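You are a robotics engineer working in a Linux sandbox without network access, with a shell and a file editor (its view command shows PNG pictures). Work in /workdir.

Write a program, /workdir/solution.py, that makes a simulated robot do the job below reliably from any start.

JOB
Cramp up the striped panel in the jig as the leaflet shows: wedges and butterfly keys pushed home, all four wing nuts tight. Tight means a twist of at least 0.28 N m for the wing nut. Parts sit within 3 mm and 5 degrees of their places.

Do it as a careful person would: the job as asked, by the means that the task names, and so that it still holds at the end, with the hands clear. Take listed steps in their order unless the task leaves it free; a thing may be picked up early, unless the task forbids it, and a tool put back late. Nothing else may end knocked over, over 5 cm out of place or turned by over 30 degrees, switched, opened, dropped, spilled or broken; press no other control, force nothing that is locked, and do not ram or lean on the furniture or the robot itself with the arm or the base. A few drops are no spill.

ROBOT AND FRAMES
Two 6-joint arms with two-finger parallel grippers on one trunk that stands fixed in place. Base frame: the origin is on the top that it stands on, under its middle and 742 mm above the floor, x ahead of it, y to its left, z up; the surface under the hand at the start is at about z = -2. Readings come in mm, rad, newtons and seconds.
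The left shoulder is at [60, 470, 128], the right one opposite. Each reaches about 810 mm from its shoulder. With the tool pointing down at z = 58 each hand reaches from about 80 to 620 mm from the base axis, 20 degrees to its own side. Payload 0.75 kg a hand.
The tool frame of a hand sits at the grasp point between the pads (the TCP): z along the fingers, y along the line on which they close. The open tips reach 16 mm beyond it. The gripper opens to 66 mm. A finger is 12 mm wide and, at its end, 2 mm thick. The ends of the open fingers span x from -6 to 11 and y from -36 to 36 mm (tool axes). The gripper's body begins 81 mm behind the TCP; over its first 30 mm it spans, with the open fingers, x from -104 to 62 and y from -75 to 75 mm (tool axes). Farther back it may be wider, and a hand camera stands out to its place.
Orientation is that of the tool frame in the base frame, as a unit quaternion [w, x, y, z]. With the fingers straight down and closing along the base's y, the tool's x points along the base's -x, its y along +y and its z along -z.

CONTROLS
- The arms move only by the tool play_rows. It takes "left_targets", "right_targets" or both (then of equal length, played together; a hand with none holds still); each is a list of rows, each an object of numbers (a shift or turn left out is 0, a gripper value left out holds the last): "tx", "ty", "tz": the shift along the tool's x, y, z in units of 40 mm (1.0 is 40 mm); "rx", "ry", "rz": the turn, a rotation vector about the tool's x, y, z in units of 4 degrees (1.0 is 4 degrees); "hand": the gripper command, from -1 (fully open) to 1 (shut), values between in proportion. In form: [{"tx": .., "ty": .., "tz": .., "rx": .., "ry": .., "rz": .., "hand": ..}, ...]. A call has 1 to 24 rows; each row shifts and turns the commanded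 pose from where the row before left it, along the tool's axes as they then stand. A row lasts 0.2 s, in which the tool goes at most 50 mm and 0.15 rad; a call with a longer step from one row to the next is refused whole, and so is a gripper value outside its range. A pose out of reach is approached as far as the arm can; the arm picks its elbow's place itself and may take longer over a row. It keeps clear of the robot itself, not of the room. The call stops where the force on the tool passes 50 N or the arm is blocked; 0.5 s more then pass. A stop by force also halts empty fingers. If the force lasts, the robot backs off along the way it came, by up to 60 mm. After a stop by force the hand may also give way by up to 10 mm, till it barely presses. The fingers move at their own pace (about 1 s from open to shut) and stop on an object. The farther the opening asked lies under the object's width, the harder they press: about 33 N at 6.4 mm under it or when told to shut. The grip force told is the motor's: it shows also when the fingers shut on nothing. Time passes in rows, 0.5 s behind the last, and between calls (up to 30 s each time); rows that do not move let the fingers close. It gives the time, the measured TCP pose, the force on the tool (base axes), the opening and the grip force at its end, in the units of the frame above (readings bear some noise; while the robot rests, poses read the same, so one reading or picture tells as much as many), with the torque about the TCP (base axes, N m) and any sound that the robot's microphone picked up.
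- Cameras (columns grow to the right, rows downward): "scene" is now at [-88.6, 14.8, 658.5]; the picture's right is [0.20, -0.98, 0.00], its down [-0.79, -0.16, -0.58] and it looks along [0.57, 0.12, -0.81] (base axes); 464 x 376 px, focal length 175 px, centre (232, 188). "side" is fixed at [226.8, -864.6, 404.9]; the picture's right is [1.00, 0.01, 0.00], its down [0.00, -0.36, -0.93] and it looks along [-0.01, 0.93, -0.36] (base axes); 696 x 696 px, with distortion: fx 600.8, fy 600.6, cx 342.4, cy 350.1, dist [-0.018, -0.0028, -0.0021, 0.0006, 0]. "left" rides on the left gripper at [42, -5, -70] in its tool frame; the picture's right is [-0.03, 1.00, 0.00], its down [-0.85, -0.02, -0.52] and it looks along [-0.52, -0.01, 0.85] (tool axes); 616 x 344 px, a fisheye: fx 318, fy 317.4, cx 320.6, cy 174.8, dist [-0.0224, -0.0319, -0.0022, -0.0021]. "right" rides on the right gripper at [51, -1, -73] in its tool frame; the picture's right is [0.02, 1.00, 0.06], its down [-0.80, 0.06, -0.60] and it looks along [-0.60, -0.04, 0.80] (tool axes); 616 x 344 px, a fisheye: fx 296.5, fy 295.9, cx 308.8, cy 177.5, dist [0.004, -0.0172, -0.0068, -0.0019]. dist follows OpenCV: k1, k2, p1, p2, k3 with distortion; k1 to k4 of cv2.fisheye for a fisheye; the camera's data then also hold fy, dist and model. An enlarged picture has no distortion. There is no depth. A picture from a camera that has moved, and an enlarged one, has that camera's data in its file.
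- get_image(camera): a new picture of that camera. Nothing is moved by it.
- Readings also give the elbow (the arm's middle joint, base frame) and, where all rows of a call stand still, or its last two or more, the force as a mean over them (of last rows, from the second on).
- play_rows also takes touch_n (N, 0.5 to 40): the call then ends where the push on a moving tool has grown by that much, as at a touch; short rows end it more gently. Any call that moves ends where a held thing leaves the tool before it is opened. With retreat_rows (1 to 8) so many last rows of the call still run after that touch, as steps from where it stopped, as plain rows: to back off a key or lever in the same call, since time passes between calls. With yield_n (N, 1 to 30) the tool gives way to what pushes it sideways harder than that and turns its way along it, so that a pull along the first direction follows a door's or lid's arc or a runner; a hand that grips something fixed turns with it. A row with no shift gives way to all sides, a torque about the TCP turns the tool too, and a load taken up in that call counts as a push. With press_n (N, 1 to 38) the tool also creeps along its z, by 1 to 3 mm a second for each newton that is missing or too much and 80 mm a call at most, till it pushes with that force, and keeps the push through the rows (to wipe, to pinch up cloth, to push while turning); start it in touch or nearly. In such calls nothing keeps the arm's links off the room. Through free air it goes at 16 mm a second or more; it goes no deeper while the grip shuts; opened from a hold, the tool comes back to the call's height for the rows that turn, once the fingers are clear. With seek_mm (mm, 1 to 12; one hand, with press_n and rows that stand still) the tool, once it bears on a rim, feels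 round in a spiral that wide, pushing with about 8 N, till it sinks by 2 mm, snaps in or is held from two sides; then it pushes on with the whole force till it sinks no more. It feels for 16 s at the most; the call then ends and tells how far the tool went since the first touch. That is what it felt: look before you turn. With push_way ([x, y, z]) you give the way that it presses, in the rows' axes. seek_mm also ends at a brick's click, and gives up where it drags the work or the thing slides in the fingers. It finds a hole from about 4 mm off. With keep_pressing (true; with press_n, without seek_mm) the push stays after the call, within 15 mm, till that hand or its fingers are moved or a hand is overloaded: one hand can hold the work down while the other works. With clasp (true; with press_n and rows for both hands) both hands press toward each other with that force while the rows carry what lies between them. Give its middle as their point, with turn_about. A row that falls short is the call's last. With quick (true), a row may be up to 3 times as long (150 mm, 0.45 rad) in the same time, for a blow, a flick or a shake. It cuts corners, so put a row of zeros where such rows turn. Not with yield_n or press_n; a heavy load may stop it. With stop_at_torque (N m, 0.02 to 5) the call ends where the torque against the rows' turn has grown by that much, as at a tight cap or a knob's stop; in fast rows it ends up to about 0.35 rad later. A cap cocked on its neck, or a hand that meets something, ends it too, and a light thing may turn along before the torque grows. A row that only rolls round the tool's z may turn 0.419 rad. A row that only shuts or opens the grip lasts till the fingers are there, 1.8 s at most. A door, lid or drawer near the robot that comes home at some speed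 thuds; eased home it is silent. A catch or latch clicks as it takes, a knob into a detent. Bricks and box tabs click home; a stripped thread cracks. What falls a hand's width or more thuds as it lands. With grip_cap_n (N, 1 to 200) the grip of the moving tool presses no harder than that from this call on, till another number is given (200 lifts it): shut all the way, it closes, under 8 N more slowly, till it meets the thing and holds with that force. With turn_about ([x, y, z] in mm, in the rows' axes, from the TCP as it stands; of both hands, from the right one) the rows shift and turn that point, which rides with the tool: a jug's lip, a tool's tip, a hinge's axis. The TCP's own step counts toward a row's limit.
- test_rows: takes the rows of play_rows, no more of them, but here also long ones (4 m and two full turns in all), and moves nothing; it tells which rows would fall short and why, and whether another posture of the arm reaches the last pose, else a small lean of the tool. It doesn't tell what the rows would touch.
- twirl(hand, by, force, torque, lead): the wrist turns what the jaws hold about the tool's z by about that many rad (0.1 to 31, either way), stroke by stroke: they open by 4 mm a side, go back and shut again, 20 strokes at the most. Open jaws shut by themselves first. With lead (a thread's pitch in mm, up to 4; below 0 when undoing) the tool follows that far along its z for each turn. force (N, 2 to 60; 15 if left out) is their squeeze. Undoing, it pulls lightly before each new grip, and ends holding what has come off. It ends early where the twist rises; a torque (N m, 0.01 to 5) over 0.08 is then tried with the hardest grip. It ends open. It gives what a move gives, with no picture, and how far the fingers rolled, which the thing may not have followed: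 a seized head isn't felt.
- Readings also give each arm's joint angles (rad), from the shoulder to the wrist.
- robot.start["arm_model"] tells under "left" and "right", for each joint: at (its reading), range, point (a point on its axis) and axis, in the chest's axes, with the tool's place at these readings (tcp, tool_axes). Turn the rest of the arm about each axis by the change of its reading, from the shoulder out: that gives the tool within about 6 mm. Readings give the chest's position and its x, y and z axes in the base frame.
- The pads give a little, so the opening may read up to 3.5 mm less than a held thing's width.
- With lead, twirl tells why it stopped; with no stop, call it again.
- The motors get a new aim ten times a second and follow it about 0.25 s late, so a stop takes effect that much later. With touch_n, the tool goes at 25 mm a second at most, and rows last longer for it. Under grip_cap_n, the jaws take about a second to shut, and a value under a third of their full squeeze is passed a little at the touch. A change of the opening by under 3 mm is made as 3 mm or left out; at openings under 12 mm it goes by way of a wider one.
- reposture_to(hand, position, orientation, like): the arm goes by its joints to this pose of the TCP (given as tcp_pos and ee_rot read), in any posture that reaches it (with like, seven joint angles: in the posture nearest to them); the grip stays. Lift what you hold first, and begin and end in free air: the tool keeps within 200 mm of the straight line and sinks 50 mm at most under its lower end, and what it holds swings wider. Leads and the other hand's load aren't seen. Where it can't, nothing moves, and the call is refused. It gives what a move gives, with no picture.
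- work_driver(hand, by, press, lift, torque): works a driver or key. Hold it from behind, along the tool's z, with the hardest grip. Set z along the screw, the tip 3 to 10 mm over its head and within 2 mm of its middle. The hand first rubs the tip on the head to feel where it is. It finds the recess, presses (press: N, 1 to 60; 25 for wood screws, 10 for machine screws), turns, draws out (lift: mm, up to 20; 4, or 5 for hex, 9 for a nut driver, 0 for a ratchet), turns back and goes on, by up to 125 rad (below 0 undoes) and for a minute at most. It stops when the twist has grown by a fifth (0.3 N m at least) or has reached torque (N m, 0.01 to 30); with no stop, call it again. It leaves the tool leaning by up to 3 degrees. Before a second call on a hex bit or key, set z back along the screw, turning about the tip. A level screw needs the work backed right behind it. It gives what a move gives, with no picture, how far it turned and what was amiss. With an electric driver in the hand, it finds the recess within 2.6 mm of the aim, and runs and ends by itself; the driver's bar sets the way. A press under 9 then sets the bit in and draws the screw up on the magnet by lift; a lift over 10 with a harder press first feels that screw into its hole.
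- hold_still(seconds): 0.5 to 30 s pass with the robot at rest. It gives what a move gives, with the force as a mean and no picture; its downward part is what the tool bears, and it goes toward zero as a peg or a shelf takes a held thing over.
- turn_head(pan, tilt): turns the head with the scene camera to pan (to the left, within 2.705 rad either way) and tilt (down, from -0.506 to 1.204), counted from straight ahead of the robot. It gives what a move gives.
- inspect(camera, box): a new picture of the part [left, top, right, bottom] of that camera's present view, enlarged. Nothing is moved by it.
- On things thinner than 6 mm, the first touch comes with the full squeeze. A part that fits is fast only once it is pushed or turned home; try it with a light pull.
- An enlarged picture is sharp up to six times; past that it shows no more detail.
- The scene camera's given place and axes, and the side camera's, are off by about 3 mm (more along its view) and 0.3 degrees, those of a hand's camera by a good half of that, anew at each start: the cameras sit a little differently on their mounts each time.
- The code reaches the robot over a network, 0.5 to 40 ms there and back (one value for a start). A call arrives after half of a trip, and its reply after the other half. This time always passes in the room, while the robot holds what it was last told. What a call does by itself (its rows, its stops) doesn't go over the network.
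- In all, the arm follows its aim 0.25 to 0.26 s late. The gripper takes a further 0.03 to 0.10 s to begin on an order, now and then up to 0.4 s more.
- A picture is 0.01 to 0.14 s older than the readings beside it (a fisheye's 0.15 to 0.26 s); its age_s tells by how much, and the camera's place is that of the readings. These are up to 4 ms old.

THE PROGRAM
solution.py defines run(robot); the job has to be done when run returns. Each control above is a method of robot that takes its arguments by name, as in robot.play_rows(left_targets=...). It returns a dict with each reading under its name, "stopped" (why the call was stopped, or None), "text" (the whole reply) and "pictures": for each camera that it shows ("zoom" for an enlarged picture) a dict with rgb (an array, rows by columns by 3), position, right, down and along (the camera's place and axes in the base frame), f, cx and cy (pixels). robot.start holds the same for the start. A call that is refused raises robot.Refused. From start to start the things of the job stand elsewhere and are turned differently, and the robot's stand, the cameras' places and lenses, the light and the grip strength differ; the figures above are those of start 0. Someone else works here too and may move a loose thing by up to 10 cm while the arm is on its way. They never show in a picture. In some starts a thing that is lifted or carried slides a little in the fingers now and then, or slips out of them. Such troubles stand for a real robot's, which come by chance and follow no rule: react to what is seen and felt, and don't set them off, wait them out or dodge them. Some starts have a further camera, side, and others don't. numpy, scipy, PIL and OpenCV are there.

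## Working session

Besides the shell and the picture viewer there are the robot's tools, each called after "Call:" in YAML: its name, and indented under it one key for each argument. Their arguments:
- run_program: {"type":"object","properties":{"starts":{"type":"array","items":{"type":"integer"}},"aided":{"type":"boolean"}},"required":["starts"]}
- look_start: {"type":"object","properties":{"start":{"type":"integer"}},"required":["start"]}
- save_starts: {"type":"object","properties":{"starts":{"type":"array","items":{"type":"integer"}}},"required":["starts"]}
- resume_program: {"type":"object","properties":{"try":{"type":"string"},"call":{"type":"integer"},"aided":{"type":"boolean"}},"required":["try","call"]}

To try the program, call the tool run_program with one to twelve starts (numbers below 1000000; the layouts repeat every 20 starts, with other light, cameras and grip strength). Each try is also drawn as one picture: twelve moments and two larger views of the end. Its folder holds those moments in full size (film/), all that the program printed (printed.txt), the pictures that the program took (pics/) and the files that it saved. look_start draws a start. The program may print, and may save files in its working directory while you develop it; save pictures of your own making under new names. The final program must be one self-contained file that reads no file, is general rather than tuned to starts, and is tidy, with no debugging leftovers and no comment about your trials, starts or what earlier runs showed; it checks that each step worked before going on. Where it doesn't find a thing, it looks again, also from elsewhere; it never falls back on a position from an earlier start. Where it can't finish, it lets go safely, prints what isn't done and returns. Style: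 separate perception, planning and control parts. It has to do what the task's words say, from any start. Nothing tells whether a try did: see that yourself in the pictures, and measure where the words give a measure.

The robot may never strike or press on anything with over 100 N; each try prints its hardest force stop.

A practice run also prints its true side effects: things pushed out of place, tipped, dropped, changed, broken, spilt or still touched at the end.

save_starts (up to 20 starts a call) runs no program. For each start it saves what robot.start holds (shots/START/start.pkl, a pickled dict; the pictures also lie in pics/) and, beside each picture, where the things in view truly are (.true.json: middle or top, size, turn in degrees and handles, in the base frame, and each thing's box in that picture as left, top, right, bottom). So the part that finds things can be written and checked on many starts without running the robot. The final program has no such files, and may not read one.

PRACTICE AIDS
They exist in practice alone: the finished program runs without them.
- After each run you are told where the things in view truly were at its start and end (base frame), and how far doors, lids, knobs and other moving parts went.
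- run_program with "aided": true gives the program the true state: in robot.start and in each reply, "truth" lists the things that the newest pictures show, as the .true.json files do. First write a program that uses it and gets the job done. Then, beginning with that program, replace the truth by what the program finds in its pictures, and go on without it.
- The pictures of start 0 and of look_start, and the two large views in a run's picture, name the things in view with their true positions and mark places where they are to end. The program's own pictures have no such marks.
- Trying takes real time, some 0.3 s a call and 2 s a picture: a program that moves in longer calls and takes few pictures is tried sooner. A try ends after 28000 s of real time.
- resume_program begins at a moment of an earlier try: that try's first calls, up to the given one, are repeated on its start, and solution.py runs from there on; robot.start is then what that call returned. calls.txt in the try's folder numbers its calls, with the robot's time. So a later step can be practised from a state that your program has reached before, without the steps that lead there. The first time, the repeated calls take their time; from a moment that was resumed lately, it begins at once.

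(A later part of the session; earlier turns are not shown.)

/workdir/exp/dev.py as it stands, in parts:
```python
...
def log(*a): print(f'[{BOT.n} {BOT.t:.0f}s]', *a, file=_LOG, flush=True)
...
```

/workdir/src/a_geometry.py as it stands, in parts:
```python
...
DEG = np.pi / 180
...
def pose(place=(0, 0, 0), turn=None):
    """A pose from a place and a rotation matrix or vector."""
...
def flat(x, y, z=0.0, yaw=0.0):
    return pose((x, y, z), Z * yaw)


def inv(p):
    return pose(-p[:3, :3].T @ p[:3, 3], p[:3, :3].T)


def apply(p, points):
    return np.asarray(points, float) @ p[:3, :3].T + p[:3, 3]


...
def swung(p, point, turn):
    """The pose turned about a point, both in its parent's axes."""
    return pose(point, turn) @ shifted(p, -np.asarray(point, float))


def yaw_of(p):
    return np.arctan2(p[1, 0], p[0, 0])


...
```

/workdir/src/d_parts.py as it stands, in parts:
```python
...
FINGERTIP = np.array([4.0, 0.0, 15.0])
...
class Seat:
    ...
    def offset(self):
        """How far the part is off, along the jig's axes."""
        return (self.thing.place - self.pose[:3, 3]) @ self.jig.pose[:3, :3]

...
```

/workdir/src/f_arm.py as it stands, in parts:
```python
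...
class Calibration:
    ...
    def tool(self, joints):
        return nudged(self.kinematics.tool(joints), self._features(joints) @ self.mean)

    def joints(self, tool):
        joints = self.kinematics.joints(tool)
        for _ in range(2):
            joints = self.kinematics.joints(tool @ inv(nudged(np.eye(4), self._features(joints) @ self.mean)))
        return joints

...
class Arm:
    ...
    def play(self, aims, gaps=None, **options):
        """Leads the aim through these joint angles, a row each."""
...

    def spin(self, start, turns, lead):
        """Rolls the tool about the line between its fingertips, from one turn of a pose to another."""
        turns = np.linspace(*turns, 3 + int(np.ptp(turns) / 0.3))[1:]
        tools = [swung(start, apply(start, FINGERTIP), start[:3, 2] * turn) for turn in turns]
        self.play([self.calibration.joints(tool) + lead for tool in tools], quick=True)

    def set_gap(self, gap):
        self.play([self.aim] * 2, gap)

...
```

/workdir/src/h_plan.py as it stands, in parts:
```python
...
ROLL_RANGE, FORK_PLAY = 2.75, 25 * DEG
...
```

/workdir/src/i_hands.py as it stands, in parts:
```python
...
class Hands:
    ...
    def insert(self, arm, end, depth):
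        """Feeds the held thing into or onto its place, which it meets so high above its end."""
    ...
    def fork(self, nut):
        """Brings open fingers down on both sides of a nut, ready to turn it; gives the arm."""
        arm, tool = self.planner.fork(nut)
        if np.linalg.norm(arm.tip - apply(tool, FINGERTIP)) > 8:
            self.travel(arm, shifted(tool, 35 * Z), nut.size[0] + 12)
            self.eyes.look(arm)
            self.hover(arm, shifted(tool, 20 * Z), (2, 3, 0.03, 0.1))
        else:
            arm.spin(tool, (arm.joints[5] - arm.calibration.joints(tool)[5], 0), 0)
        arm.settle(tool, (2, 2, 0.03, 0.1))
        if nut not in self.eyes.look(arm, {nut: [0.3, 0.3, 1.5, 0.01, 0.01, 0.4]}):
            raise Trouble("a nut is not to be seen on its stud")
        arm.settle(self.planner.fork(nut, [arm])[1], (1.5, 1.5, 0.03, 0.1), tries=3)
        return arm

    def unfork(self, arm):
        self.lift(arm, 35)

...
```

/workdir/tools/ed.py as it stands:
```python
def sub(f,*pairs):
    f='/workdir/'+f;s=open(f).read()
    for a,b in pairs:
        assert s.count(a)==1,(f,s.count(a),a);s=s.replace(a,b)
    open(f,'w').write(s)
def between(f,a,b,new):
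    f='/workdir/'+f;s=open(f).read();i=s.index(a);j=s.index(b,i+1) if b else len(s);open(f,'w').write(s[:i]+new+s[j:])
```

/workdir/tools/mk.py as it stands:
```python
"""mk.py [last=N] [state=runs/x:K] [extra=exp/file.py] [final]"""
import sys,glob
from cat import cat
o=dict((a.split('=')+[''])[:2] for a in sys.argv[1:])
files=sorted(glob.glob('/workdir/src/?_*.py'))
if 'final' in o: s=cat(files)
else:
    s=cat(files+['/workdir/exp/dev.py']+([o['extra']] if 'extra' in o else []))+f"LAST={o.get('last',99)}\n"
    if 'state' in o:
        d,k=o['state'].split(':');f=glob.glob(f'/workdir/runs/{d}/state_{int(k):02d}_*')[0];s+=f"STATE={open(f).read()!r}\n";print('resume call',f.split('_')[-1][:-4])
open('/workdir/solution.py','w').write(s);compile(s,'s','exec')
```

```bash
cd /workdir && python - <<'EOF'
import sys;sys.path.insert(0,'tools')
from ed import *
between('src/f_arm.py',"    def spin(self","    def set_gap",'''    def spin(self, tool, roll):
        """Aims the wrist at that roll, about the line between the fingertips as they are in this pose."""
        turns = np.linspace(self.aim[5], roll, 3 + int(abs(roll - self.aim[5]) / 0.3))[1:] - self.calibration.joints(tool)[5]
        self.play([self.calibration.joints(swung(tool, apply(tool, FINGERTIP), tool[:3, 2] * turn)) for turn in turns], quick=True)

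''')
sub('src/i_hands.py',("arm.spin(tool, (arm.joints[5] - arm.calibration.joints(tool)[5], 0), 0)","arm.spin(tool, arm.calibration.joints(tool)[5])"))
EOF
cat > exp/ramp.py <<'EOF'
def _turn(k, by, limit, step):
    H = JOB.hands; seat = JOB.seats[5][k]; nut = seat.thing; s = np.sign(by); by = abs(by) * DEG
    for _ in range(5):
        arm = H.fork(nut); start = arm.tool.pose
        if s < 0: arm.spin(start, arm.joints[5] + np.pi * np.floor((2.8 - arm.joints[5] + .7) / np.pi) - .7)
        arm.set_gap(16 * nut.scale + 4.5); out = []; first = s * arm.joints[5] + FORK_PLAY
        end = min(first + by, 2.75)
        while s * arm.aim[5] < end - .01 and s * arm.twist < limit:
            arm.spin(start, s * min(end, max(first - .13, s * arm.aim[5] + step))); out.append(f'{(arm.joints[5] - s * first) / DEG:.0f}:{arm.twist:.2f}')
        log('RAMP', k, 'yaw', round(yaw_of(inv(JOB.scene.jig.pose) @ nut.pose) / DEG), 'z', seat.offset[2].round(2), '|', ' '.join(out[-24:])); tight = s * arm.twist > limit
        done = s * arm.joints[5] - first
        arm.spin(start, arm.joints[5] - s * .25); arm.set_gap(52)
        nut.pose = nut.pose @ flat(0, 0, 0, -s * done); by -= done
        if tight or by < .05: break
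    H.unfork(arm)
def EXTRA():
    for a in PLAN: _turn(*a)
PLAN = [(2, 60, .9, 1), (3, 222, .9, 1), (3, 200, .8, .12), (2, 400, 1.5, .12), (2, -700, 5, 1), (3, -60, 5, .12),
        (0, 225, 1, 1), (1, 185, 1, 1), (1, 200, 1.2, .15), (0, 50, 1.6, .12), (0, -700, 5, .5), (1, -60, 5, .12), (1, 300, 1.5, .15)]
EOF
python tools/mk.py state=025_start15:30 last=30 extra=exp/ramp.py
```

```text
resume call 1286
```

Call:
resume_program:
  try: "025_start15"
  call: 1286

```text
start 15: the program did not end by itself; ended at 9310 s after 7973 calls; force stops 0; side effects: press nut is still touched; picture: runs/032_start15/film.png
truly, at the start (base frame, mm): dark stave middle [169.0, 216.0, 10.0], turned -58.0 degrees; light stave middle [335.0, 251.0, 10.0], turned -86.0 degrees; dark stave middle [451.0, 234.0, 10.0], turned -104.0 degrees; butterfly key middle [503.0, 25.0, 12.0], turned -89.0 degrees; butterfly key middle [505.0, 138.0, 12.0], turned -149.0 degrees; butterfly key middle [608.0, 205.0, 12.0], turned -81.0 degrees; butterfly key middle [578.0, 321.0, 12.0], turned -91.0 degrees; clamping bar middle [369.0, -310.0, 12.0], turned -1.0 degrees; clamping bar middle [386.0, -405.0, 12.0], turned -9.0 degrees; red wedge middle [477.0, -507.0, 48.0], turned 84.0 degrees; red wedge middle [470.0, -576.0, 48.0], turned 84.0 degrees; thick washer middle [358.0, -495.0, 21.0], turned -87.0 degrees; thick washer middle [350.0, -564.0, 21.0], turned -102.0 degrees; thick washer middle [418.0, -500.0, 21.0], turned 65.0 degrees; thick washer middle [410.0, -569.0, 21.0], turned 76.0 degrees; wing nut middle [252.0, -484.0, 21.0], turned -6.0 degrees
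truly, at the end (base frame, mm): dark stave middle [379.0, -113.0, 44.0], turned 84.0 degrees; light stave middle [326.0, -108.0, 44.0], turned -96.0 degrees; dark stave middle [273.0, -103.0, 44.0], turned -96.0 degrees; butterfly key middle [306.0, -39.0, 57.0], turned -96.0 degrees; butterfly key middle [346.0, -177.0, 57.0], turned -95.0 degrees; butterfly key middle [297.0, -128.0, 57.0], turned -96.0 degrees; butterfly key middle [354.0, -88.0, 57.0], turned -96.0 degrees; clamping bar middle [314.0, -224.0, 67.0], turned -6.0 degrees; clamping bar middle [338.0, 5.0, 67.0], turned -6.0 degrees; red wedge middle [235.0, -150.0, 57.0], turned 84.0 degrees; red wedge middle [245.0, -51.0, 57.0], turned 84.0 degrees; thick washer middle [422.0, -233.0, 82.0], turned 96.0 degrees; thick washer middle [206.0, -211.0, 82.0], turned 47.0 degrees; thick washer middle [445.0, -6.0, 82.0], turned 125.0 degrees; thick washer middle [229.0, 17.0, 82.0], turned -56.0 degrees; wing nut middle [445.0, -5.0, 96.0], turned -147.0 degrees
```

```bash
cd /workdir && grep -E "^\[.*(RAMP|CHECK|YAW|FULL)" runs/032_start15/log.txt | sed -E 's/^\[([0-9]+) [0-9]+s\] RAMP//; s/; the commanded.*//' | cut -c1-620
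```

```text
 2 yaw 107 z 0.44 | 31:0.10 59:0.14
```

```bash
cd /workdir && wc -l src/*.py exp/*.py tools/* 2>/dev/null | tail -60 && cat src/a_geometry.py src/b_kinematics.py src/d_parts.py
```

```text
   209 src/a_geometry.py
    55 src/b_kinematics.py
   298 src/c_fit.py
   146 src/d_parts.py
   185 src/e_survey.py
   222 src/f_arm.py
    78 src/g_eyes.py
   245 src/h_plan.py
   222 src/i_hands.py
   182 src/j_job.py
    22 exp/base.py
   113 exp/dev.py
    51 exp/e1.py
    19 exp/e2.py
    11 exp/e3.py
    28 exp/nut.py
    19 exp/ramp.py
    22 exp/servo.py
    16 exp/servo2.py
    25 exp/tr.py
     3 tools/at.sh
    39 tools/bundle.py
     7 tools/cat.py
    33 tools/click.py
     7 tools/ed.py
    15 tools/grid.py
     3 tools/lg.sh
    11 tools/mk.py
    14 tools/mont.py
    16 tools/p.py
     9 tools/p1.py
    14 tools/p2.py
    14 tools/p3.py
    34 tools/p4.py
    29 tools/p5.py
    14 tools/p6.py
    16 tools/p7.py
    10 tools/q.py
    68 tools/shapes_dev.py
    23 tools/show.py
    12 tools/t1.py
    15 tools/t10.py
    33 tools/t11.py
    20 tools/t12.py
    17 tools/t13.py
     8 tools/t14.py
    16 tools/t2.py
    25 tools/t3.py
    18 tools/t4.py
    35 tools/t5.py
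    21 tools/t6.py
    10 tools/t7.py
     7 tools/t8.py
    16 tools/t9.py
  2800 total
import functools
import itertools
import time

import cv2
import numpy as np
from scipy import ndimage
from scipy.linalg import block_diag
from scipy.spatial import ConvexHull
from scipy.spatial.transform import Rotation
from scipy.stats import theilslopes

# ======================================================================================
# GEOMETRY: poses (4 x 4, mm) and solid models
# ======================================================================================

DEG = np.pi / 180
X, Y, Z = np.eye(3)


def unit(v):
    v = np.asarray(v, float)
    return v / np.maximum(np.linalg.norm(v, axis=-1, keepdims=True), 1e-12)


def rot(vector):
    return cv2.Rodrigues(np.asarray(vector, float))[0]


def rotvec(matrix):
    return Rotation.from_matrix(matrix[:3, :3]).as_rotvec()


def pose(place=(0, 0, 0), turn=None):
    """A pose from a place and a rotation matrix or vector."""
    out = np.eye(4)
    out[:3, 3] = place
    if turn is not None:
        out[:3, :3] = turn if np.ndim(turn) == 2 else rot(turn)
    return out


def flat(x, y, z=0.0, yaw=0.0):
    return pose((x, y, z), Z * yaw)


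def inv(p):
    return pose(-p[:3, :3].T @ p[:3, 3], p[:3, :3].T)


def apply(p, points):
    return np.asarray(points, float) @ p[:3, :3].T + p[:3, 3]


def shifted(p, by):
    return pose(p[:3, 3] + by, p[:3, :3])


def nudged(p, step):
    """The pose shifted and turned along its own axes."""
    return p @ pose(step[:3], step[3:6])


def difference(a, b):
    """The step with which nudged(a, step) is b."""
    d = inv(a) @ b
    return np.r_[d[:3, 3], rotvec(d)]


def spread(at, axes, sizes):
    """The covariance of steps of one pose, from six spreads along and about the axes of another."""
    d = inv(at) @ axes
    carry = block_diag(d[:3, :3], d[:3, :3])
    carry[:3, 3:] = np.cross(d[:3, 3], d[:3, :3].T).T
    return carry @ np.diag(np.square(sizes)) @ carry.T


def swung(p, point, turn):
    """The pose turned about a point, both in its parent's axes."""
    return pose(point, turn) @ shifted(p, -np.asarray(point, float))


def yaw_of(p):
    return np.arctan2(p[1, 0], p[0, 0])


def angle(a, b):
    return np.arccos(np.clip(unit(a) @ unit(b), -1, 1))


def wrap(a, period=2 * np.pi):
    return (a + period / 2) % period - period / 2


def box(x0, x1, y0, y1, z0, z1):
    return np.array(list(itertools.product((x0, x1), (y0, y1), (z0, z1))), float)


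def prism(outline, z0, z1):
    return np.array([(x, y, z) for z in (z0, z1) for x, y in outline], float)


def rectangle(x0, x1, y0, y1, z, inset=0.0):
    (x0, x1), (y0, y1) = sorted((x0, x1)), sorted((y0, y1))
    return box(x0 + inset, x1 - inset, y0 + inset, y1 - inset, z, z)[::2]


def bevelled(x0, x1, y0, y1, levels):
    """A block given by (height, inset) pairs."""
    return np.vstack([rectangle(x0, x1, y0, y1, z, inset) for z, inset in levels])


def turned(x, y, levels, sides=24):
    """A round piece given by (height, radius) pairs."""
    a = np.arange(sides) * 2 * np.pi / sides
    grow = 2 / (1 + np.cos(np.pi / sides))
    return np.vstack([np.c_[x + r * grow * np.cos(a), y + r * grow * np.sin(a), np.full(sides, z)]
                      for z, r in levels])


class Convex:
    """The convex hull of some corners: its planes and its edges."""

    def __init__(self, corners):
        self.corners = np.asarray(corners, float)
        hull = ConvexHull(self.corners)
        _, first = np.unique(hull.equations.round(5) + 0.0, axis=0, return_index=True)
        self.planes = hull.equations[first]
        self.middle = (self.corners.min(0) + self.corners.max(0)) / 2
        self.radius = np.linalg.norm(self.corners - self.middle, axis=1).max()
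        normals = hull.equations[:, :3]
        self.edges = [(*sorted(set(hull.simplices[i]) & set(hull.simplices[j])), normals[i], normals[j])
                      for i, others in enumerate(hull.neighbors) for j in others
                      if i < j and normals[i] @ normals[j] < 0.9999]

    def outside(self, points):
        """How far the points lie outside the farthest plane; below zero inside."""
        return (points @ self.planes[:, :3].T + self.planes[:, 3]).max(-1)

    def crossing(self, origin, rays):
        """Where rays enter and leave, as shares of their lengths."""
        slope = rays @ self.planes[:, :3].T
        slope[slope == 0] = 1e-12
        at = -(self.planes[:, :3] @ origin + self.planes[:, 3]) / slope
        return np.where(slope < 0, at, 0).max(1), np.where(slope > 0, at, 1).min(1).clip(max=1)


class Shape:
    """A solid made of convex pieces with convex cut-outs, and points along its edges."""

    def __init__(self, pieces, scale=1.0, spacing=1.0):
        self.pieces = [(Convex(np.asarray(piece[0]) * scale), [Convex(np.asarray(c) * scale) for c in piece[1:]])
                       for piece in pieces]
        self.hull = Convex(np.vstack([solid.corners for solid, _ in self.pieces]))
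        points, ways, faces, lengths, lines = [], [], [], [], []
        for solid, cuts in self.pieces:
            for convex in [solid] + cuts:
                for a, b, face_a, face_b in convex.edges:
                    if convex is not solid and face_a @ face_b > 0.93:
                        continue
                    a, b = convex.corners[a], convex.corners[b]
                    count = max(1, int(round(np.linalg.norm(b - a) / spacing)))
                    points.append(a + np.outer((np.arange(count) + 0.5) / count, b - a))
                    ways += [unit(b - a)] * count
                    faces += [(face_a, face_b)] * count
                    lengths += [np.linalg.norm(b - a) / count] * count
                    lines += [len(points)] * count
        points, ways, faces = np.vstack(points), np.array(ways), np.array(faces)
        smooth = (faces[:, 0] * faces[:, 1]).sum(1) > 0.93
        keep = self._real_edges(points, ways, faces, smooth)
        self.points, self.ways, self.faces, self.smooth = points[keep], ways[keep], faces[keep], smooth[keep]
        self.lengths, self.lines = np.array(lengths)[keep], np.array(lines)[keep]

    def _real_edges(self, points, ways, faces, smooth):
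        """Leaves out what lies inside the solid, in the air or within a flat face."""
        across = np.cross(ways, faces[:, 0])
        filled = sum(self.holds(points + 0.05 * (np.cos(a) * faces[:, 0] + np.sin(a) * across)).astype(int)
                     for a in (np.arange(24) + 0.5) * np.pi / 12)
        return np.where(smooth, (filled > 0) & (filled <= 12), filled % 12 != 0)

    def holds(self, points):
        inside = np.zeros(len(points), bool)
        for solid, cuts in self.pieces:
            here = solid.outside(points) < 0
            for cut in cuts:
                here &= cut.outside(points) > 0
            inside |= here
        return inside

    def clearance(self, points):
        return np.min([solid.outside(points) for solid, _ in self.pieces], axis=0)

    def hides(self, origin, points, slack=0.5):
        """Which points the solid hides from the origin."""
        rays = points - origin
        far = np.linalg.norm(rays, axis=1)
        hidden = np.zeros(len(points), bool)
        for solid, cuts in self.pieces:
            to = solid.middle - origin
            along = np.clip(rays @ to / far, 0, far)
            near = np.flatnonzero(~hidden & (np.linalg.norm(rays * (along / far)[:, None] - to, axis=1) < solid.radius))
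            if len(near):
                enter, leave = solid.crossing(origin, rays[near])
                through = leave - enter
                for cut in cuts:
                    a, b = cut.crossing(origin, rays[near])
                    through -= (np.minimum(b, leave) - np.maximum(a, enter)).clip(0)
                hidden[near] = through * far[near] > slack
        return hidden
from a_geometry import *
class Kinematics:
    """One arm: waist, shoulder, elbow, forearm roll, wrist pitch and tool roll."""

    def __init__(self, model, chest):
        used = [0, 1, 3, 4, 5, 6]
        points, axes = np.array(model["point"])[used], np.array(model["axis"])[used]
        at = np.array(model["at"])[used]
        self.signs = np.array([axes[0, 2], 1, 1, axes[0, 2], 1, axes[0, 2]]).round()
        self.low, self.high = np.sort(np.array(model["range"])[used] * self.signs[:, None]).T
        self.shoulder = points[1] + chest
        self.upper = np.linalg.norm(points[2] - points[1])
        self.crank = np.arctan2((points[2] - points[1]) @ np.cross(axes[1], Z), (points[2] - points[1])[2]) - at[1]
        self.fore = np.linalg.norm(points[4] - points[2])
        self.hand = np.linalg.norm(model["tcp"] - points[4])

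    def chain(self, joints):
        """The tool's pose, and a point and the axis of each joint."""
        waist = rot(Z * joints[0])
        elbow = self.shoulder + self.upper * waist @ rot(Y * (joints[1] + self.crank))[:, 2]
        fore = waist @ rot(Y * (joints[1] + joints[2])) @ rot(Z * joints[3])
        wrist = elbow + self.fore * fore[:, 2]
        tool = fore @ rot(Y * joints[4]) @ rot(Z * joints[5])
        return (pose(wrist + self.hand * tool[:, 2], tool),
                np.array([self.shoulder, self.shoulder, elbow, wrist, wrist, wrist]),
                np.array([Z, waist[:, 1], waist[:, 1], fore[:, 2], fore[:, 1], tool[:, 2]]))

    def tool(self, joints):
        return self.chain(joints)[0]

    def wrist(self, joints):
        leans = np.array([joints[1] + self.crank, joints[1] + joints[2]])
        out, up = np.sin(leans) @ (self.upper, self.fore), np.cos(leans) @ (self.upper, self.fore)
        return self.shoulder + (out * np.cos(joints[0]), out * np.sin(joints[0]), up)

    def heel(self, joints):
        """The corner at the top of the cranked upper arm."""
        lean = np.sin(joints[1])
        return self.shoulder + self.upper * np.cos(self.crank) * np.array(
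            [lean * np.cos(joints[0]), lean * np.sin(joints[0]), np.cos(joints[1])])

    def jacobian(self, joints, point=None):
        tool, points, axes = self.chain(joints)
        return np.vstack([np.cross(axes, (tool[:3, 3] if point is None else point) - points).T, axes.T])

    def joints(self, tool):
        """The joint angles for a pose; beyond reach, those of the stretched arm."""
        wrist = tool[:3, 3] - self.hand * tool[:3, 2] - self.shoulder
        waist = np.arctan2(wrist[1], wrist[0])
        bend = np.arccos(np.clip((wrist @ wrist - self.upper ** 2 - self.fore ** 2) / (2 * self.upper * self.fore), -1, 1))
        lean = (np.arctan2(np.hypot(*wrist[:2]), wrist[2])
                - np.arctan2(self.fore * np.sin(bend), self.upper + self.fore * np.cos(bend)))
        rest = (rot(Z * waist) @ rot(Y * (lean + bend))).T @ tool[:3, :3]
        return np.array([waist, lean - self.crank, bend + self.crank, np.arctan2(rest[1, 2], rest[0, 2]),
                         np.arccos(np.clip(rest[2, 2], -1, 1)), np.arctan2(rest[2, 1], -rest[2, 0])])
from c_fit import *
# ======================================================================================
# MODELS: the parts and their places in the jig (nominal mm; z = 0 is a thing's foot)
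# ======================================================================================

RAIL_TOP, PANEL_TOP, BAR_TOP, WASHER_TOP, STUD_TOP = 34.0, 54.0, 78.0, 82.5, 90.0
FENCE, STAVE_WIDTH, POCKET_DEPTH, POCKETS = 78.1, 52.0, 10.0, (22.0, -65.0)
STUD_X, STUD_Y, SLOT_Y, WEDGE_LEAN = 106.0, 112.0, 48.0, 4 * DEG
WEDGE_HOME, PITCH = 21.5, 1.25
SNUG, TIGHT = 0.35, 0.62
TRAY_TOP, WALL_GAP = 10.0, 55.0
TRAY_SEATS = {"wedge": [(117, y, 12) for y in (-34, 34)], "washer": [(x, y, 19) for x in (0, 58) for y in (-34, 34)]}
STAVES = ["dark stave", "light stave"]
FINGERTIP = np.array([4.0, 0.0, 15.0])


def jig_pieces():
    pieces = [[box(-124.9, 124.9, -164.9, 164.9, 0, 12)],
              [bevelled(FENCE, 96.2, -90, 90, [(12, 0), (49, 0), (52, 3)])]]
    for s in (1, -1):
        pieces += [[box(-121.9, 121.9, s * 97.1, s * 126.9, 12, RAIL_TOP)],
                   [bevelled(-70, 70, s * 140.45, s * 158, [(12, 0), (43, 0), (46, 3)])],
                   [np.vstack([rectangle(-122, x, s * 24, s * 72, z) for x, z in ((-84, 12), (-89.45, 54))])]]
        pieces += [[bevelled(-95, -82.15, s * a, s * b, [(12, 0), (52, 0), (54, 2)])]
                   for a, b in ((24, SLOT_Y - 15.65), (SLOT_Y + 15.65, 72))]
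        for t in (1, -1):
            pieces += [[turned(t * STUD_X, s * STUD_Y, [(RAIL_TOP, 3.95), (88.4, 3.95), (STUD_TOP, 2.95)], 20)],
                       [turned(t * 105, s * 148, [(11, 4), (12.2, 4)], 20)]]
    return pieces


def stave_pieces(pockets):
    cuts = [prism([(x - 6.4, s * 26), (x + 6.4, s * 26), (x + 12.4, s * 6.6), (x - 12.4, s * 6.6)], 20 - POCKET_DEPTH, 20)
            for x, s in pockets]
    return [[bevelled(-140, 140, -26, 26, [(0, 0.4), (0.4, 0), (20, 0)])] + cuts]


def key_pieces():
    return [[[(side * (half - inset), end * max(y - inset, 0), z)
              for side in (1, -1) for half, y in ((6, 0), (12, 19)) for z, inset in ((0, 1), (1.3, 0), (24, 0))]]
            for end in (1, -1)]


def nut_pieces():
    wing = [(6, 1), (12, 3), (19, 11), (19.5, 18), (16, 22), (11, 20), (6, 11)]
    return ([[turned(0, 0, [(0, 8), (10, 8)]), turned(0, 0, [(0, 4.3), (10, 4.3)])]]
            + [[[(s * x, y, z) for x, z in wing for y in (-2, 2)]] for s in (1, -1)])


def finger_pieces(side):
    """A finger in tool axes, with the inner edge of its tip at y = 0."""
    def slab(outline):
        return [(x, side * y, z) for x, z, outer in outline for y in (0.104 * (14.2 - z), outer)]

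    waist = [(-20.6, -40, 25.8), (20.2, -40, 25.8)]
    knuckle = [(x, z, 25.8) for x, z in ((27.2, -47.6), (28.7, -52.4), (27.2, -57.2), (20, -81), (-20, -81), (-25.4, -53))]
    return [[slab([(-0.5, 14.2, 1.45), (9.5, 14.2, 1.45)] + waist)], [slab(waist + knuckle)]]


def hand_pieces():
    """The gripper's body, its bracket and the hand camera, in tool axes."""
    return [[box(-38, 38, -75, 75, -125, -81)], [box(36, 66, -20, 20, -100, -60)],
            [np.vstack([rectangle(-104, 0, -32, 32, -81), rectangle(-140, 40, -32, 32, -170)])]]


def trunk_pieces(shoulders):
    """What stands still of the robot: the camera's post and the feet of the arms."""
    pieces = [[turned(0, 0, [(-10, 55), (40, 55)], 12)], [np.vstack([turned(x, 0, [(z, 35)], 12) for x, z in ((0, 0), (-200, 500))])]]
    for x, y, z in shoulders:
        pieces += [[turned(x, y, [(-10, radius), (top, radius)], 12)] for radius, top in ((105, 11), (65, 82), (35, z + 25))]
    return pieces


def leaflet_pieces(width):
    return [[[(x, y, z) for x, z in ((-8, 0), (180, 330), (300, 0)) for y in (-width / 2 - 10, width / 2 + 10)]]]


PIECES = {
    "jig": jig_pieces(),
    "tray": [[box(-140, 140, -62, 62, 0, TRAY_TOP)], [box(98, 136, -60, 60, TRAY_TOP, 36)]],
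    "dark stave": stave_pieces([(x, 1) for x in POCKETS]),
    "light stave": stave_pieces([(-s * x, s) for x in POCKETS for s in (1, -1)]),
    "key": key_pieces(),
    "wedge": [[np.vstack([rectangle(-15, 15, -3.5, 3.5, 0), rectangle(-15, 15, -8.4, 8.4, 70)])]],
    "bar": [[box(-124, 124, -14, 14, 0, 24)] + [turned(x, 0, [(0, 4.8), (24, 4.8)]) for x in (-STUD_X, STUD_X)]],
    "washer": [[turned(0, 0, [(0, 12), (4.5, 12)], 36), turned(0, 0, [(0, 4.5), (4.5, 4.5)])]],
    "nut": nut_pieces(),
}


@functools.cache
def shape_of(kind, scale):
    return Shape(PIECES[kind], scale, spacing=0.5 if kind in ("key", "washer", "nut") else 1.0)


class Thing(Frame):
    """A part of the job, the jig or the tray."""

    def __init__(self, kind, scale, at=None):
        super().__init__(at, None, shape_of(kind, scale))
        self.kind, self.scale = kind, scale
        self.size = np.ptp(self.shape.hull.corners, axis=0)

    @property
    def corners(self):
        return apply(self.pose, self.shape.hull.corners)

    @property
    def middle(self):
        return apply(self.pose, self.shape.hull.middle)


class Seat:
    """A place in the jig, and the part that has been put there."""

    def __init__(self, jig, kind, place, yaw=0.0, lean=0.0):
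        self.jig, self.kind, self.thing = jig, kind, None
        self.pose = jig.pose @ pose(np.multiply(place, jig.scale), -lean * Y) @ flat(0, 0, 0, yaw)

    @property
    def offset(self):
        """How far the part is off, along the jig's axes."""
        return (self.thing.place - self.pose[:3, 3]) @ self.jig.pose[:3, :3]

    @property
    def lean(self):
        return angle(self.thing.pose[:3, 2], self.pose[:3, 2])


def far_side(jig):
    """Along the jig's y, the side that lies farthest from the nearer arm: the staves are pushed there."""
    return -np.copysign(1, jig.place[1] * jig.pose[1, 1])


def seats_of(jig):
    """The seats of the staves, wedges, keys, bars, washers and nuts, in the leaflet's order."""
    quarter, flush = np.pi / 2, 0.4 * far_side(jig)
    studs = [(x, y) for y in (STUD_Y, -STUD_Y) for x in (STUD_X, -STUD_X)]
    return ([Seat(jig, STAVES[row % 2], (FENCE - (row + 0.5) * STAVE_WIDTH, flush, RAIL_TOP), -quarter if row else quarter)
             for row in range(3)],
            [Seat(jig, "wedge", (-81.4, y, WEDGE_HOME), quarter, WEDGE_LEAN) for y in (SLOT_Y, -SLOT_Y)],
            [Seat(jig, "key", (FENCE + (side - 3) * STAVE_WIDTH / 2, flush + side * y, PANEL_TOP - POCKET_DEPTH), quarter)
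             for side in (1, -1) for y in POCKETS],
            [Seat(jig, "bar", (0, y, PANEL_TOP)) for y in (STUD_Y, -STUD_Y)],
            [Seat(jig, "washer", (x, y, BAR_TOP)) for x, y in studs],
            [Seat(jig, "nut", (x, y, WASHER_TOP)) for x, y in studs])
```

```bash
cd /workdir && cat src/f_arm.py src/g_eyes.py
```

```text
from e_survey import *
from b_kinematics import *
class Calibration:
    """Learns from pictures where the tool truly is for a reading of the joints.

    A Kalman filter on smooth features of the posture. The first six stand for the joints'
    play and are forgotten as the arm moves.
    """

    WAVES = 40

    def __init__(self, kinematics):
        random = np.random.default_rng(0)
        self.kinematics = kinematics
        self.waves, self.phases = random.standard_normal((self.WAVES, 3)) / 220, random.uniform(0, 2 * np.pi, self.WAVES)
        count = self._features(np.ones(6)).shape[1]
        self.mean, self.covariance = np.zeros(count), np.eye(count)

    def _features(self, joints):
        tool, jacobian = self.kinematics.tool(joints), self.kinematics.jacobian(joints)
        waves = np.sqrt(2 / self.WAVES) * np.cos(self.waves @ tool[:3, 3] + self.phases)
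        in_base = np.hstack([np.diag(np.repeat([1.0, 0.005], 3)), np.diag(np.repeat([6.0, 0.008], 3)),
                             block_diag(0.008 * jacobian[:3], 0.03 * jacobian[3:]),
                             np.kron(np.diag(np.repeat([3.0, 0.006], 3)), waves)])
        return np.hstack([block_diag(tool[:3, :3].T, tool[:3, :3].T) @ in_base, np.diag(np.repeat([0.5, 0.003], 3))])

    def tool(self, joints):
        return nudged(self.kinematics.tool(joints), self._features(joints) @ self.mean)

    def joints(self, tool):
        joints = self.kinematics.joints(tool)
        for _ in range(2):
            joints = self.kinematics.joints(tool @ inv(nudged(np.eye(4), self._features(joints) @ self.mean)))
        return joints

    def doubt(self, joints):
        features = self._features(joints)
        return features @ self.covariance @ features.T

    def learn(self, joints, tool, covariance):
        features, before = self._features(joints), self.doubt(joints)
        gain = self.covariance @ features.T @ np.linalg.inv(before)
        self.mean += gain @ (difference(self.kinematics.tool(joints), tool) - features @ self.mean)
        self.covariance -= gain @ (before - covariance) @ gain.T
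        self.covariance = (self.covariance + self.covariance.T) / 2

    def forget(self, way):
        kept = np.exp(-way / 100)
        self.mean[:6] *= kept
        self.covariance[:6] *= kept
        self.covariance[:, :6] *= kept
        self.covariance[:6, :6] += (1 - kept ** 2) * np.eye(6)


# ======================================================================================
# CONTROL: one arm
# ======================================================================================


def camera_pose(picture):
    return pose(picture["position"], Rotation.from_matrix(np.c_[picture["right"], picture["down"], picture["along"]]).as_matrix())


class Arm:
    """Moves one arm. Its joints are springs with dry friction, so its aim has to lead it."""

    STIFFNESS = np.array([43.0, 265.0, 227.0, 78.0, 37.0, 25.0]) * 1000
    FRICTION = np.array([4.5, 3.1, 3.0, 1.5, 1.0, 5.3]) / 1000
    WEIGHTS = np.array([19.7, 11.3, 3.7]) * (np.arange(3) >= np.array([0, 0, 1, 2, 2, 2])[:, None])

    def __init__(self, robot, side):
        self.robot, self.side = robot, side
        self.kinematics = Kinematics(robot.start["arm_model"][side], np.round(robot.start["chest position"]))
        self.calibration = Calibration(self.kinematics)
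        self.tool = Frame(shape=Shape(hand_pieces(), spacing=12))
        self.mount = Frame(parent=self.tool)
        self.fingers = [Frame(parent=self.tool, shape=Shape(finger_pieces(s), spacing=0.7)) for s in (1, -1)]
        self.covers = [Frame(pose((x, -0.5 * s, 0.5)), finger, finger.shape)
                       for s, finger in zip((1, -1), self.fingers) for x in (-0.6, 0.8)]
        self.held, self.held_gap = None, 0.0
        self._read(robot.start)
        self.aim = self.joints.copy()

    def _read(self, reply):
        def reading(name):
            return np.array(reply[f"{self.side}_{name}"], float)

        joints = np.delete(reading("joint angles"), 2) * self.kinematics.signs
        told = pose(reading("tcp_pos"), Rotation.from_quat(np.roll(reading("ee_rot"), -1)).as_matrix())
        weights = 1 / np.repeat([0.1, 0.001], 3)
        slopes = block_diag(told[:3, :3].T, told[:3, :3].T) @ self.kinematics.jacobian(joints) * weights[:, None]
        error = difference(self.kinematics.tool(joints), told) * weights
        self.joints = joints + np.linalg.solve(slopes.T @ slopes + np.eye(6) / 0.001 ** 2, slopes.T @ error)
        self.force, self.moment, self.gap = reading("ft_force"), reading("moment"), float(reading("finger_gap"))
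        self.tool.local = self.calibration.tool(self.joints)
        for side, finger in zip((1, -1), self.fingers):
            finger.local = pose(Y * side * self.gap / 2)

    @property
    def tip(self):
        return apply(self.tool.pose, FINGERTIP)

    @property
    def twist(self):
        """With how much (N m) the wrist turns clockwise, its own friction included."""
        return -self.moment @ self.kinematics.tool(self.joints)[:3, 2]

    @property
    def holding(self):
        return self.held is not None and self.gap > self.held_gap / 3

    def take(self, thing):
        thing.attach(self.tool)
        self.held, self.held_gap = thing, self.gap

    def picture(self, row=120):
        """A wide view from the hand camera about that row of its picture."""
        time.sleep(0.4)
        picture = self.robot.inspect(camera=self.side, box=[88, row - 80, 528, row + 80])["pictures"]["zoom"]
        camera = Frame(inv(self.kinematics.tool(self.joints)) @ camera_pose(picture), self.mount)
        return View(picture, camera, self.covers)

    def _load(self, joints):
        """How far the arm's own weight would bend each joint's spring."""
        tool, points, axes = self.kinematics.chain(joints)
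        links = np.diff([*points[1:4], tool[:3, 3]], axis=0)
        return (self.WEIGHTS * (axes @ np.cross(Z, links).T)).sum(1) / self.STIFFNESS

    def _friction(self, joints):
        return self.FRICTION + 0.3 * np.abs(self._load(joints))

    def play(self, aims, gaps=None, **options):
        """Leads the aim through these joint angles, a row each."""
        poses = [self.kinematics.tool(joints - 0.65 * self._load(joints)) for joints in [self.aim, *aims]]
        steps = np.array([difference(a, b) for a, b in itertools.pairwise(poses)])
        rows = [dict(zip(("tx", "ty", "tz", "rx", "ry", "rz"), step.tolist()))
                for step in (steps / np.repeat([40, 4 * DEG], 3)).round(6)]
        if gaps is not None:
            for row, gap in zip(rows, np.broadcast_to(gaps, len(rows))):
                row["hand"] = float(np.clip(1 - gap / 33, -1, 1))
        self.aim = aims[-1]
        self.calibration.forget(1 + np.linalg.norm(steps * np.repeat([1, 100], 3), axis=1).sum())
        for first in range(0, len(rows), 24):
            try:
                reply = self.robot.play_rows(**{f"{self.side}_targets": rows[first:first + 24]}, **options)
            except self.robot.Refused as refusal:
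                reply = dict(self.robot.hold_still(seconds=0.5), stopped=str(refusal))
            self._read(reply)
            if reply["stopped"]:
                self.aim = self.joints.copy()
                if "left the tool" in reply["stopped"] and not self.held:
                    return
                raise Trouble(f"the {self.side} arm was stopped: {reply['stopped']}")

    def line(self, start, end, speed=1.0):
        """Rows from one posture to another that set off and arrive gently."""
        ways = [np.abs(self.kinematics.jacobian(start + (end - start) * share) @ (end - start)) for share in (0, 0.5, 1)]
        rows = max(max(np.linalg.norm(way[:3]) / 45, np.linalg.norm(way[3:]) / 0.135) for way in ways) / speed
        paces = np.ones(1) if rows < 0.3 else np.r_[0.4, np.ones(int(np.ceil(rows))), 0.4, 0.15]
        return [start + (end - start) * share for share in np.cumsum(paces) / paces.sum()]

    def move(self, postures, gap=None, speed=1.0):
        """Goes through these postures in free air."""
        aims, here, lead = [], self.joints, self.aim - self.joints
        for posture in postures:
            friction = self._friction(posture)
            lead = np.where(np.abs(posture - here) > 0.0004, np.sign(posture - here) * friction,
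                            lead.clip(-0.3 * friction, 0.3 * friction))
            if not aims and np.abs(self.aim - here - lead).max() > 0.04:
                aims = self.line(self.aim, here + lead)
            aims += [aim + lead for aim in self.line(here, posture, speed * (0.7 if self.held else 1.0))]
            here = posture
        first = self.joints
        if len(aims) == 1:  # Very short steps are not followed, so the aim takes a detour within the waist's friction.
            aims.insert(0, aims[0] - np.copysign(0.005, lead[0]) * np.eye(6)[0])
        self.play(aims, gap)
        stuck = (np.abs(self.joints - first) < 0.0007) & (np.abs(here - first) > 0.002)
        self.aim = self.joints + np.where(stuck, 0.75 * lead, lead)

    def settle(self, tool, slack, point=FINGERTIP, tries=7):
        """Corrects the pose till the readings agree with it, with as few of the heavy joints as will do.

        slack: what may be left sideways and in height at that point of the tool, in tilt and in turn.
        """
        weights = 1 / np.repeat(slack, (2, 1, 2, 1))
        for _ in range(tries):
            now = self.tool.pose
            off = np.r_[apply(tool, point) - apply(now, point), rotvec(tool @ inv(now))]
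            if np.linalg.norm((off * weights)[:2]) < 1 and np.abs(off * weights).max() < 1:
                return True
            goal = self.calibration.joints(tool)
            slopes = self.kinematics.jacobian(self.joints, apply(self.kinematics.tool(self.joints), point)) * weights[:, None]
            for heavy in ([], [1], [0], [2], [0, 1], [1, 2]) if np.linalg.norm(off[:3]) < 8 else []:
                free = heavy + [3, 4, 5]
                step = np.zeros(6)
                step[free] = np.linalg.lstsq(slopes[:, free], off * weights, rcond=None)[0]
                if np.abs(slopes @ step - off * weights).max() < 0.8:
                    goal = self.joints + 0.85 * step
                    break
            self.move([goal], speed=0.4)
            if self.force[2] > 18 or np.linalg.norm(self.force) > 38:
                raise Trouble(f"something is in the {self.side} hand's way")
        return False

    def spin(self, tool, roll):
        """Aims the wrist at that roll, about the line between the fingertips as they are in this pose."""
        turns = np.linspace(self.aim[5], roll, 3 + int(abs(roll - self.aim[5]) / 0.3))[1:] - self.calibration.joints(tool)[5]
        self.play([self.calibration.joints(swung(tool, apply(tool, FINGERTIP), tool[:3, 2] * turn)) for turn in turns], quick=True)

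    def set_gap(self, gap):
        self.play([self.aim] * 2, gap)

    def bear(self, tool, force, gap=None, point=FINGERTIP, pace=4.0):
        """Aims so that this point of the tool pushes with this force if the tool is held at this pose."""
        joints = self.calibration.joints(tool)
        slopes = self.kinematics.jacobian(joints, apply(self.kinematics.tool(joints), point))
        rest = joints + slopes[:3].T @ force / self.STIFFNESS
        friction = self._friction(joints)
        lead = friction * np.tanh((rest - self.joints) / 0.002)
        start = self.aim - (self.aim - self.joints).clip(-friction, friction)
        rows = 2 + int(np.linalg.norm(slopes @ (rest - start) * np.repeat([1, 100], 3)) / pace)
        self.play(list(np.linspace(start, rest, rows + 1)[1:] + lead), gap)
from f_arm import *
class Eyes:
    """Takes pictures and keeps the scene and the arms' calibrations true to them."""

    def __init__(self, robot, arms):
        self.robot = robot
        robot.turn_head(pan=0.0, tilt=1.0)
        view = self.panorama()
        self.scene = Scene(view, [arm.kinematics.shoulder for arm in arms])
        self.scene.find_all(view)

    def panorama(self):
        """The scene camera's view of the table, put together from enlarged tiles."""
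        whole = self.robot.get_image(camera="scene")["pictures"]["scene"]["rgb"]
        high, wide = whole.shape[0] // 4, whole.shape[1] // 4
        rows, first = [], None
        for top in range(high // 2, 3 * high, high):
            rows.append([])
            for left in range(0, 4 * wide, wide):
                tile = self.robot.inspect(camera="scene", box=[left, top, left + wide, top + high])["pictures"]["zoom"]
                gain = whole[top:top + high, left:left + wide].mean((0, 1)) / tile["rgb"].mean((0, 1))
                rows[-1].append((tile["rgb"] * gain).clip(0, 255).astype(np.uint8))
                first = first or tile
        return View(dict(first, rgb=np.vstack([np.hstack(row) for row in rows])), Frame(camera_pose(first)))

    @staticmethod
    def find_fingers(arm):
        """Finds how the hand camera sits from where it sees the fingers."""
        doubt = np.diag(np.square([2, 1.5, 2, 0.003, 0.003, 0.003]))
        for gap in (66, 24):
            arm.set_gap(gap)
            view = arm.picture(170)
            view.covers = []
            fit = Fit([view], arm.fingers, {arm.mount: doubt}, spacing=3,
                      only=lambda points: apply(inv(arm.tool.pose), points)[:, 2] > -39).solve(6)
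            if fit.support()[0] > 0.35:
                doubt = fit.covariance
            else:
                fit.undo()

    def look(self, arm, unsure=None, row=120):
        """Looks with the hand camera and gives the things that it bears out.

        unsure maps things whose poses are in doubt to their spreads.
        """
        view, unsure = arm.picture(row), unsure or {}
        near = [thing for thing in self.scene.things if thing is not arm.held
                and np.linalg.norm(thing.middle - arm.tip) < 170 + thing.shape.hull.radius]
        others = near + [arm.held] * bool(arm.held)
        doubts = {arm.tool: arm.calibration.doubt(arm.joints)}
        doubts.update({thing: [0.7, 0.7, 0.1, 0, 0, 1 / thing.size.max()] for thing in near if thing.kind != "jig"})
        doubts.update(unsure)
        joint = Fit([view], near, doubts, others)
        Fit([view], near, {arm.tool: doubts[arm.tool]}, others, spacing=7).solve(5, 1600)
        seen = self._see_held(view, arm, near)
        for thing, doubt in unsure.items():
            Fit([view], [thing], {thing: doubt}, others).solve()
        joint.trace()
        joint.refine((2.5, 1.5, 1, 0.8, 0.7))
        supports = {thing: joint.support(thing) for thing in near}
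        standing = {thing for thing, (share, count) in supports.items() if share * count > 0.38 * count + 3}
        if sum(np.prod(supports[thing]) for thing in standing) < 20:
            joint.undo()
            return seen
        joint.state = [now if frame in standing or frame is arm.tool else before
                       for frame, now, before in zip(joint.frames, joint.state, joint.start)]
        arm.calibration.learn(arm.joints, arm.tool.pose, joint.covariance[:6, :6])
        return seen | standing

    @staticmethod
    def _see_held(view, arm, others):
        for width in (1, 3) if arm.holding else ():
            doubt = spread(arm.held.local, pose(FINGERTIP), np.array([2, 0.7, 2, 0.02, 0.05, 0.03]) * width)
            fit = Fit([view], [arm.held], {arm.held: doubt}, others, spacing=3).solve(4 * width)
            if fit.support()[0] > 0.4:
                return {arm.held}
            fit.undo()
        return set()
```

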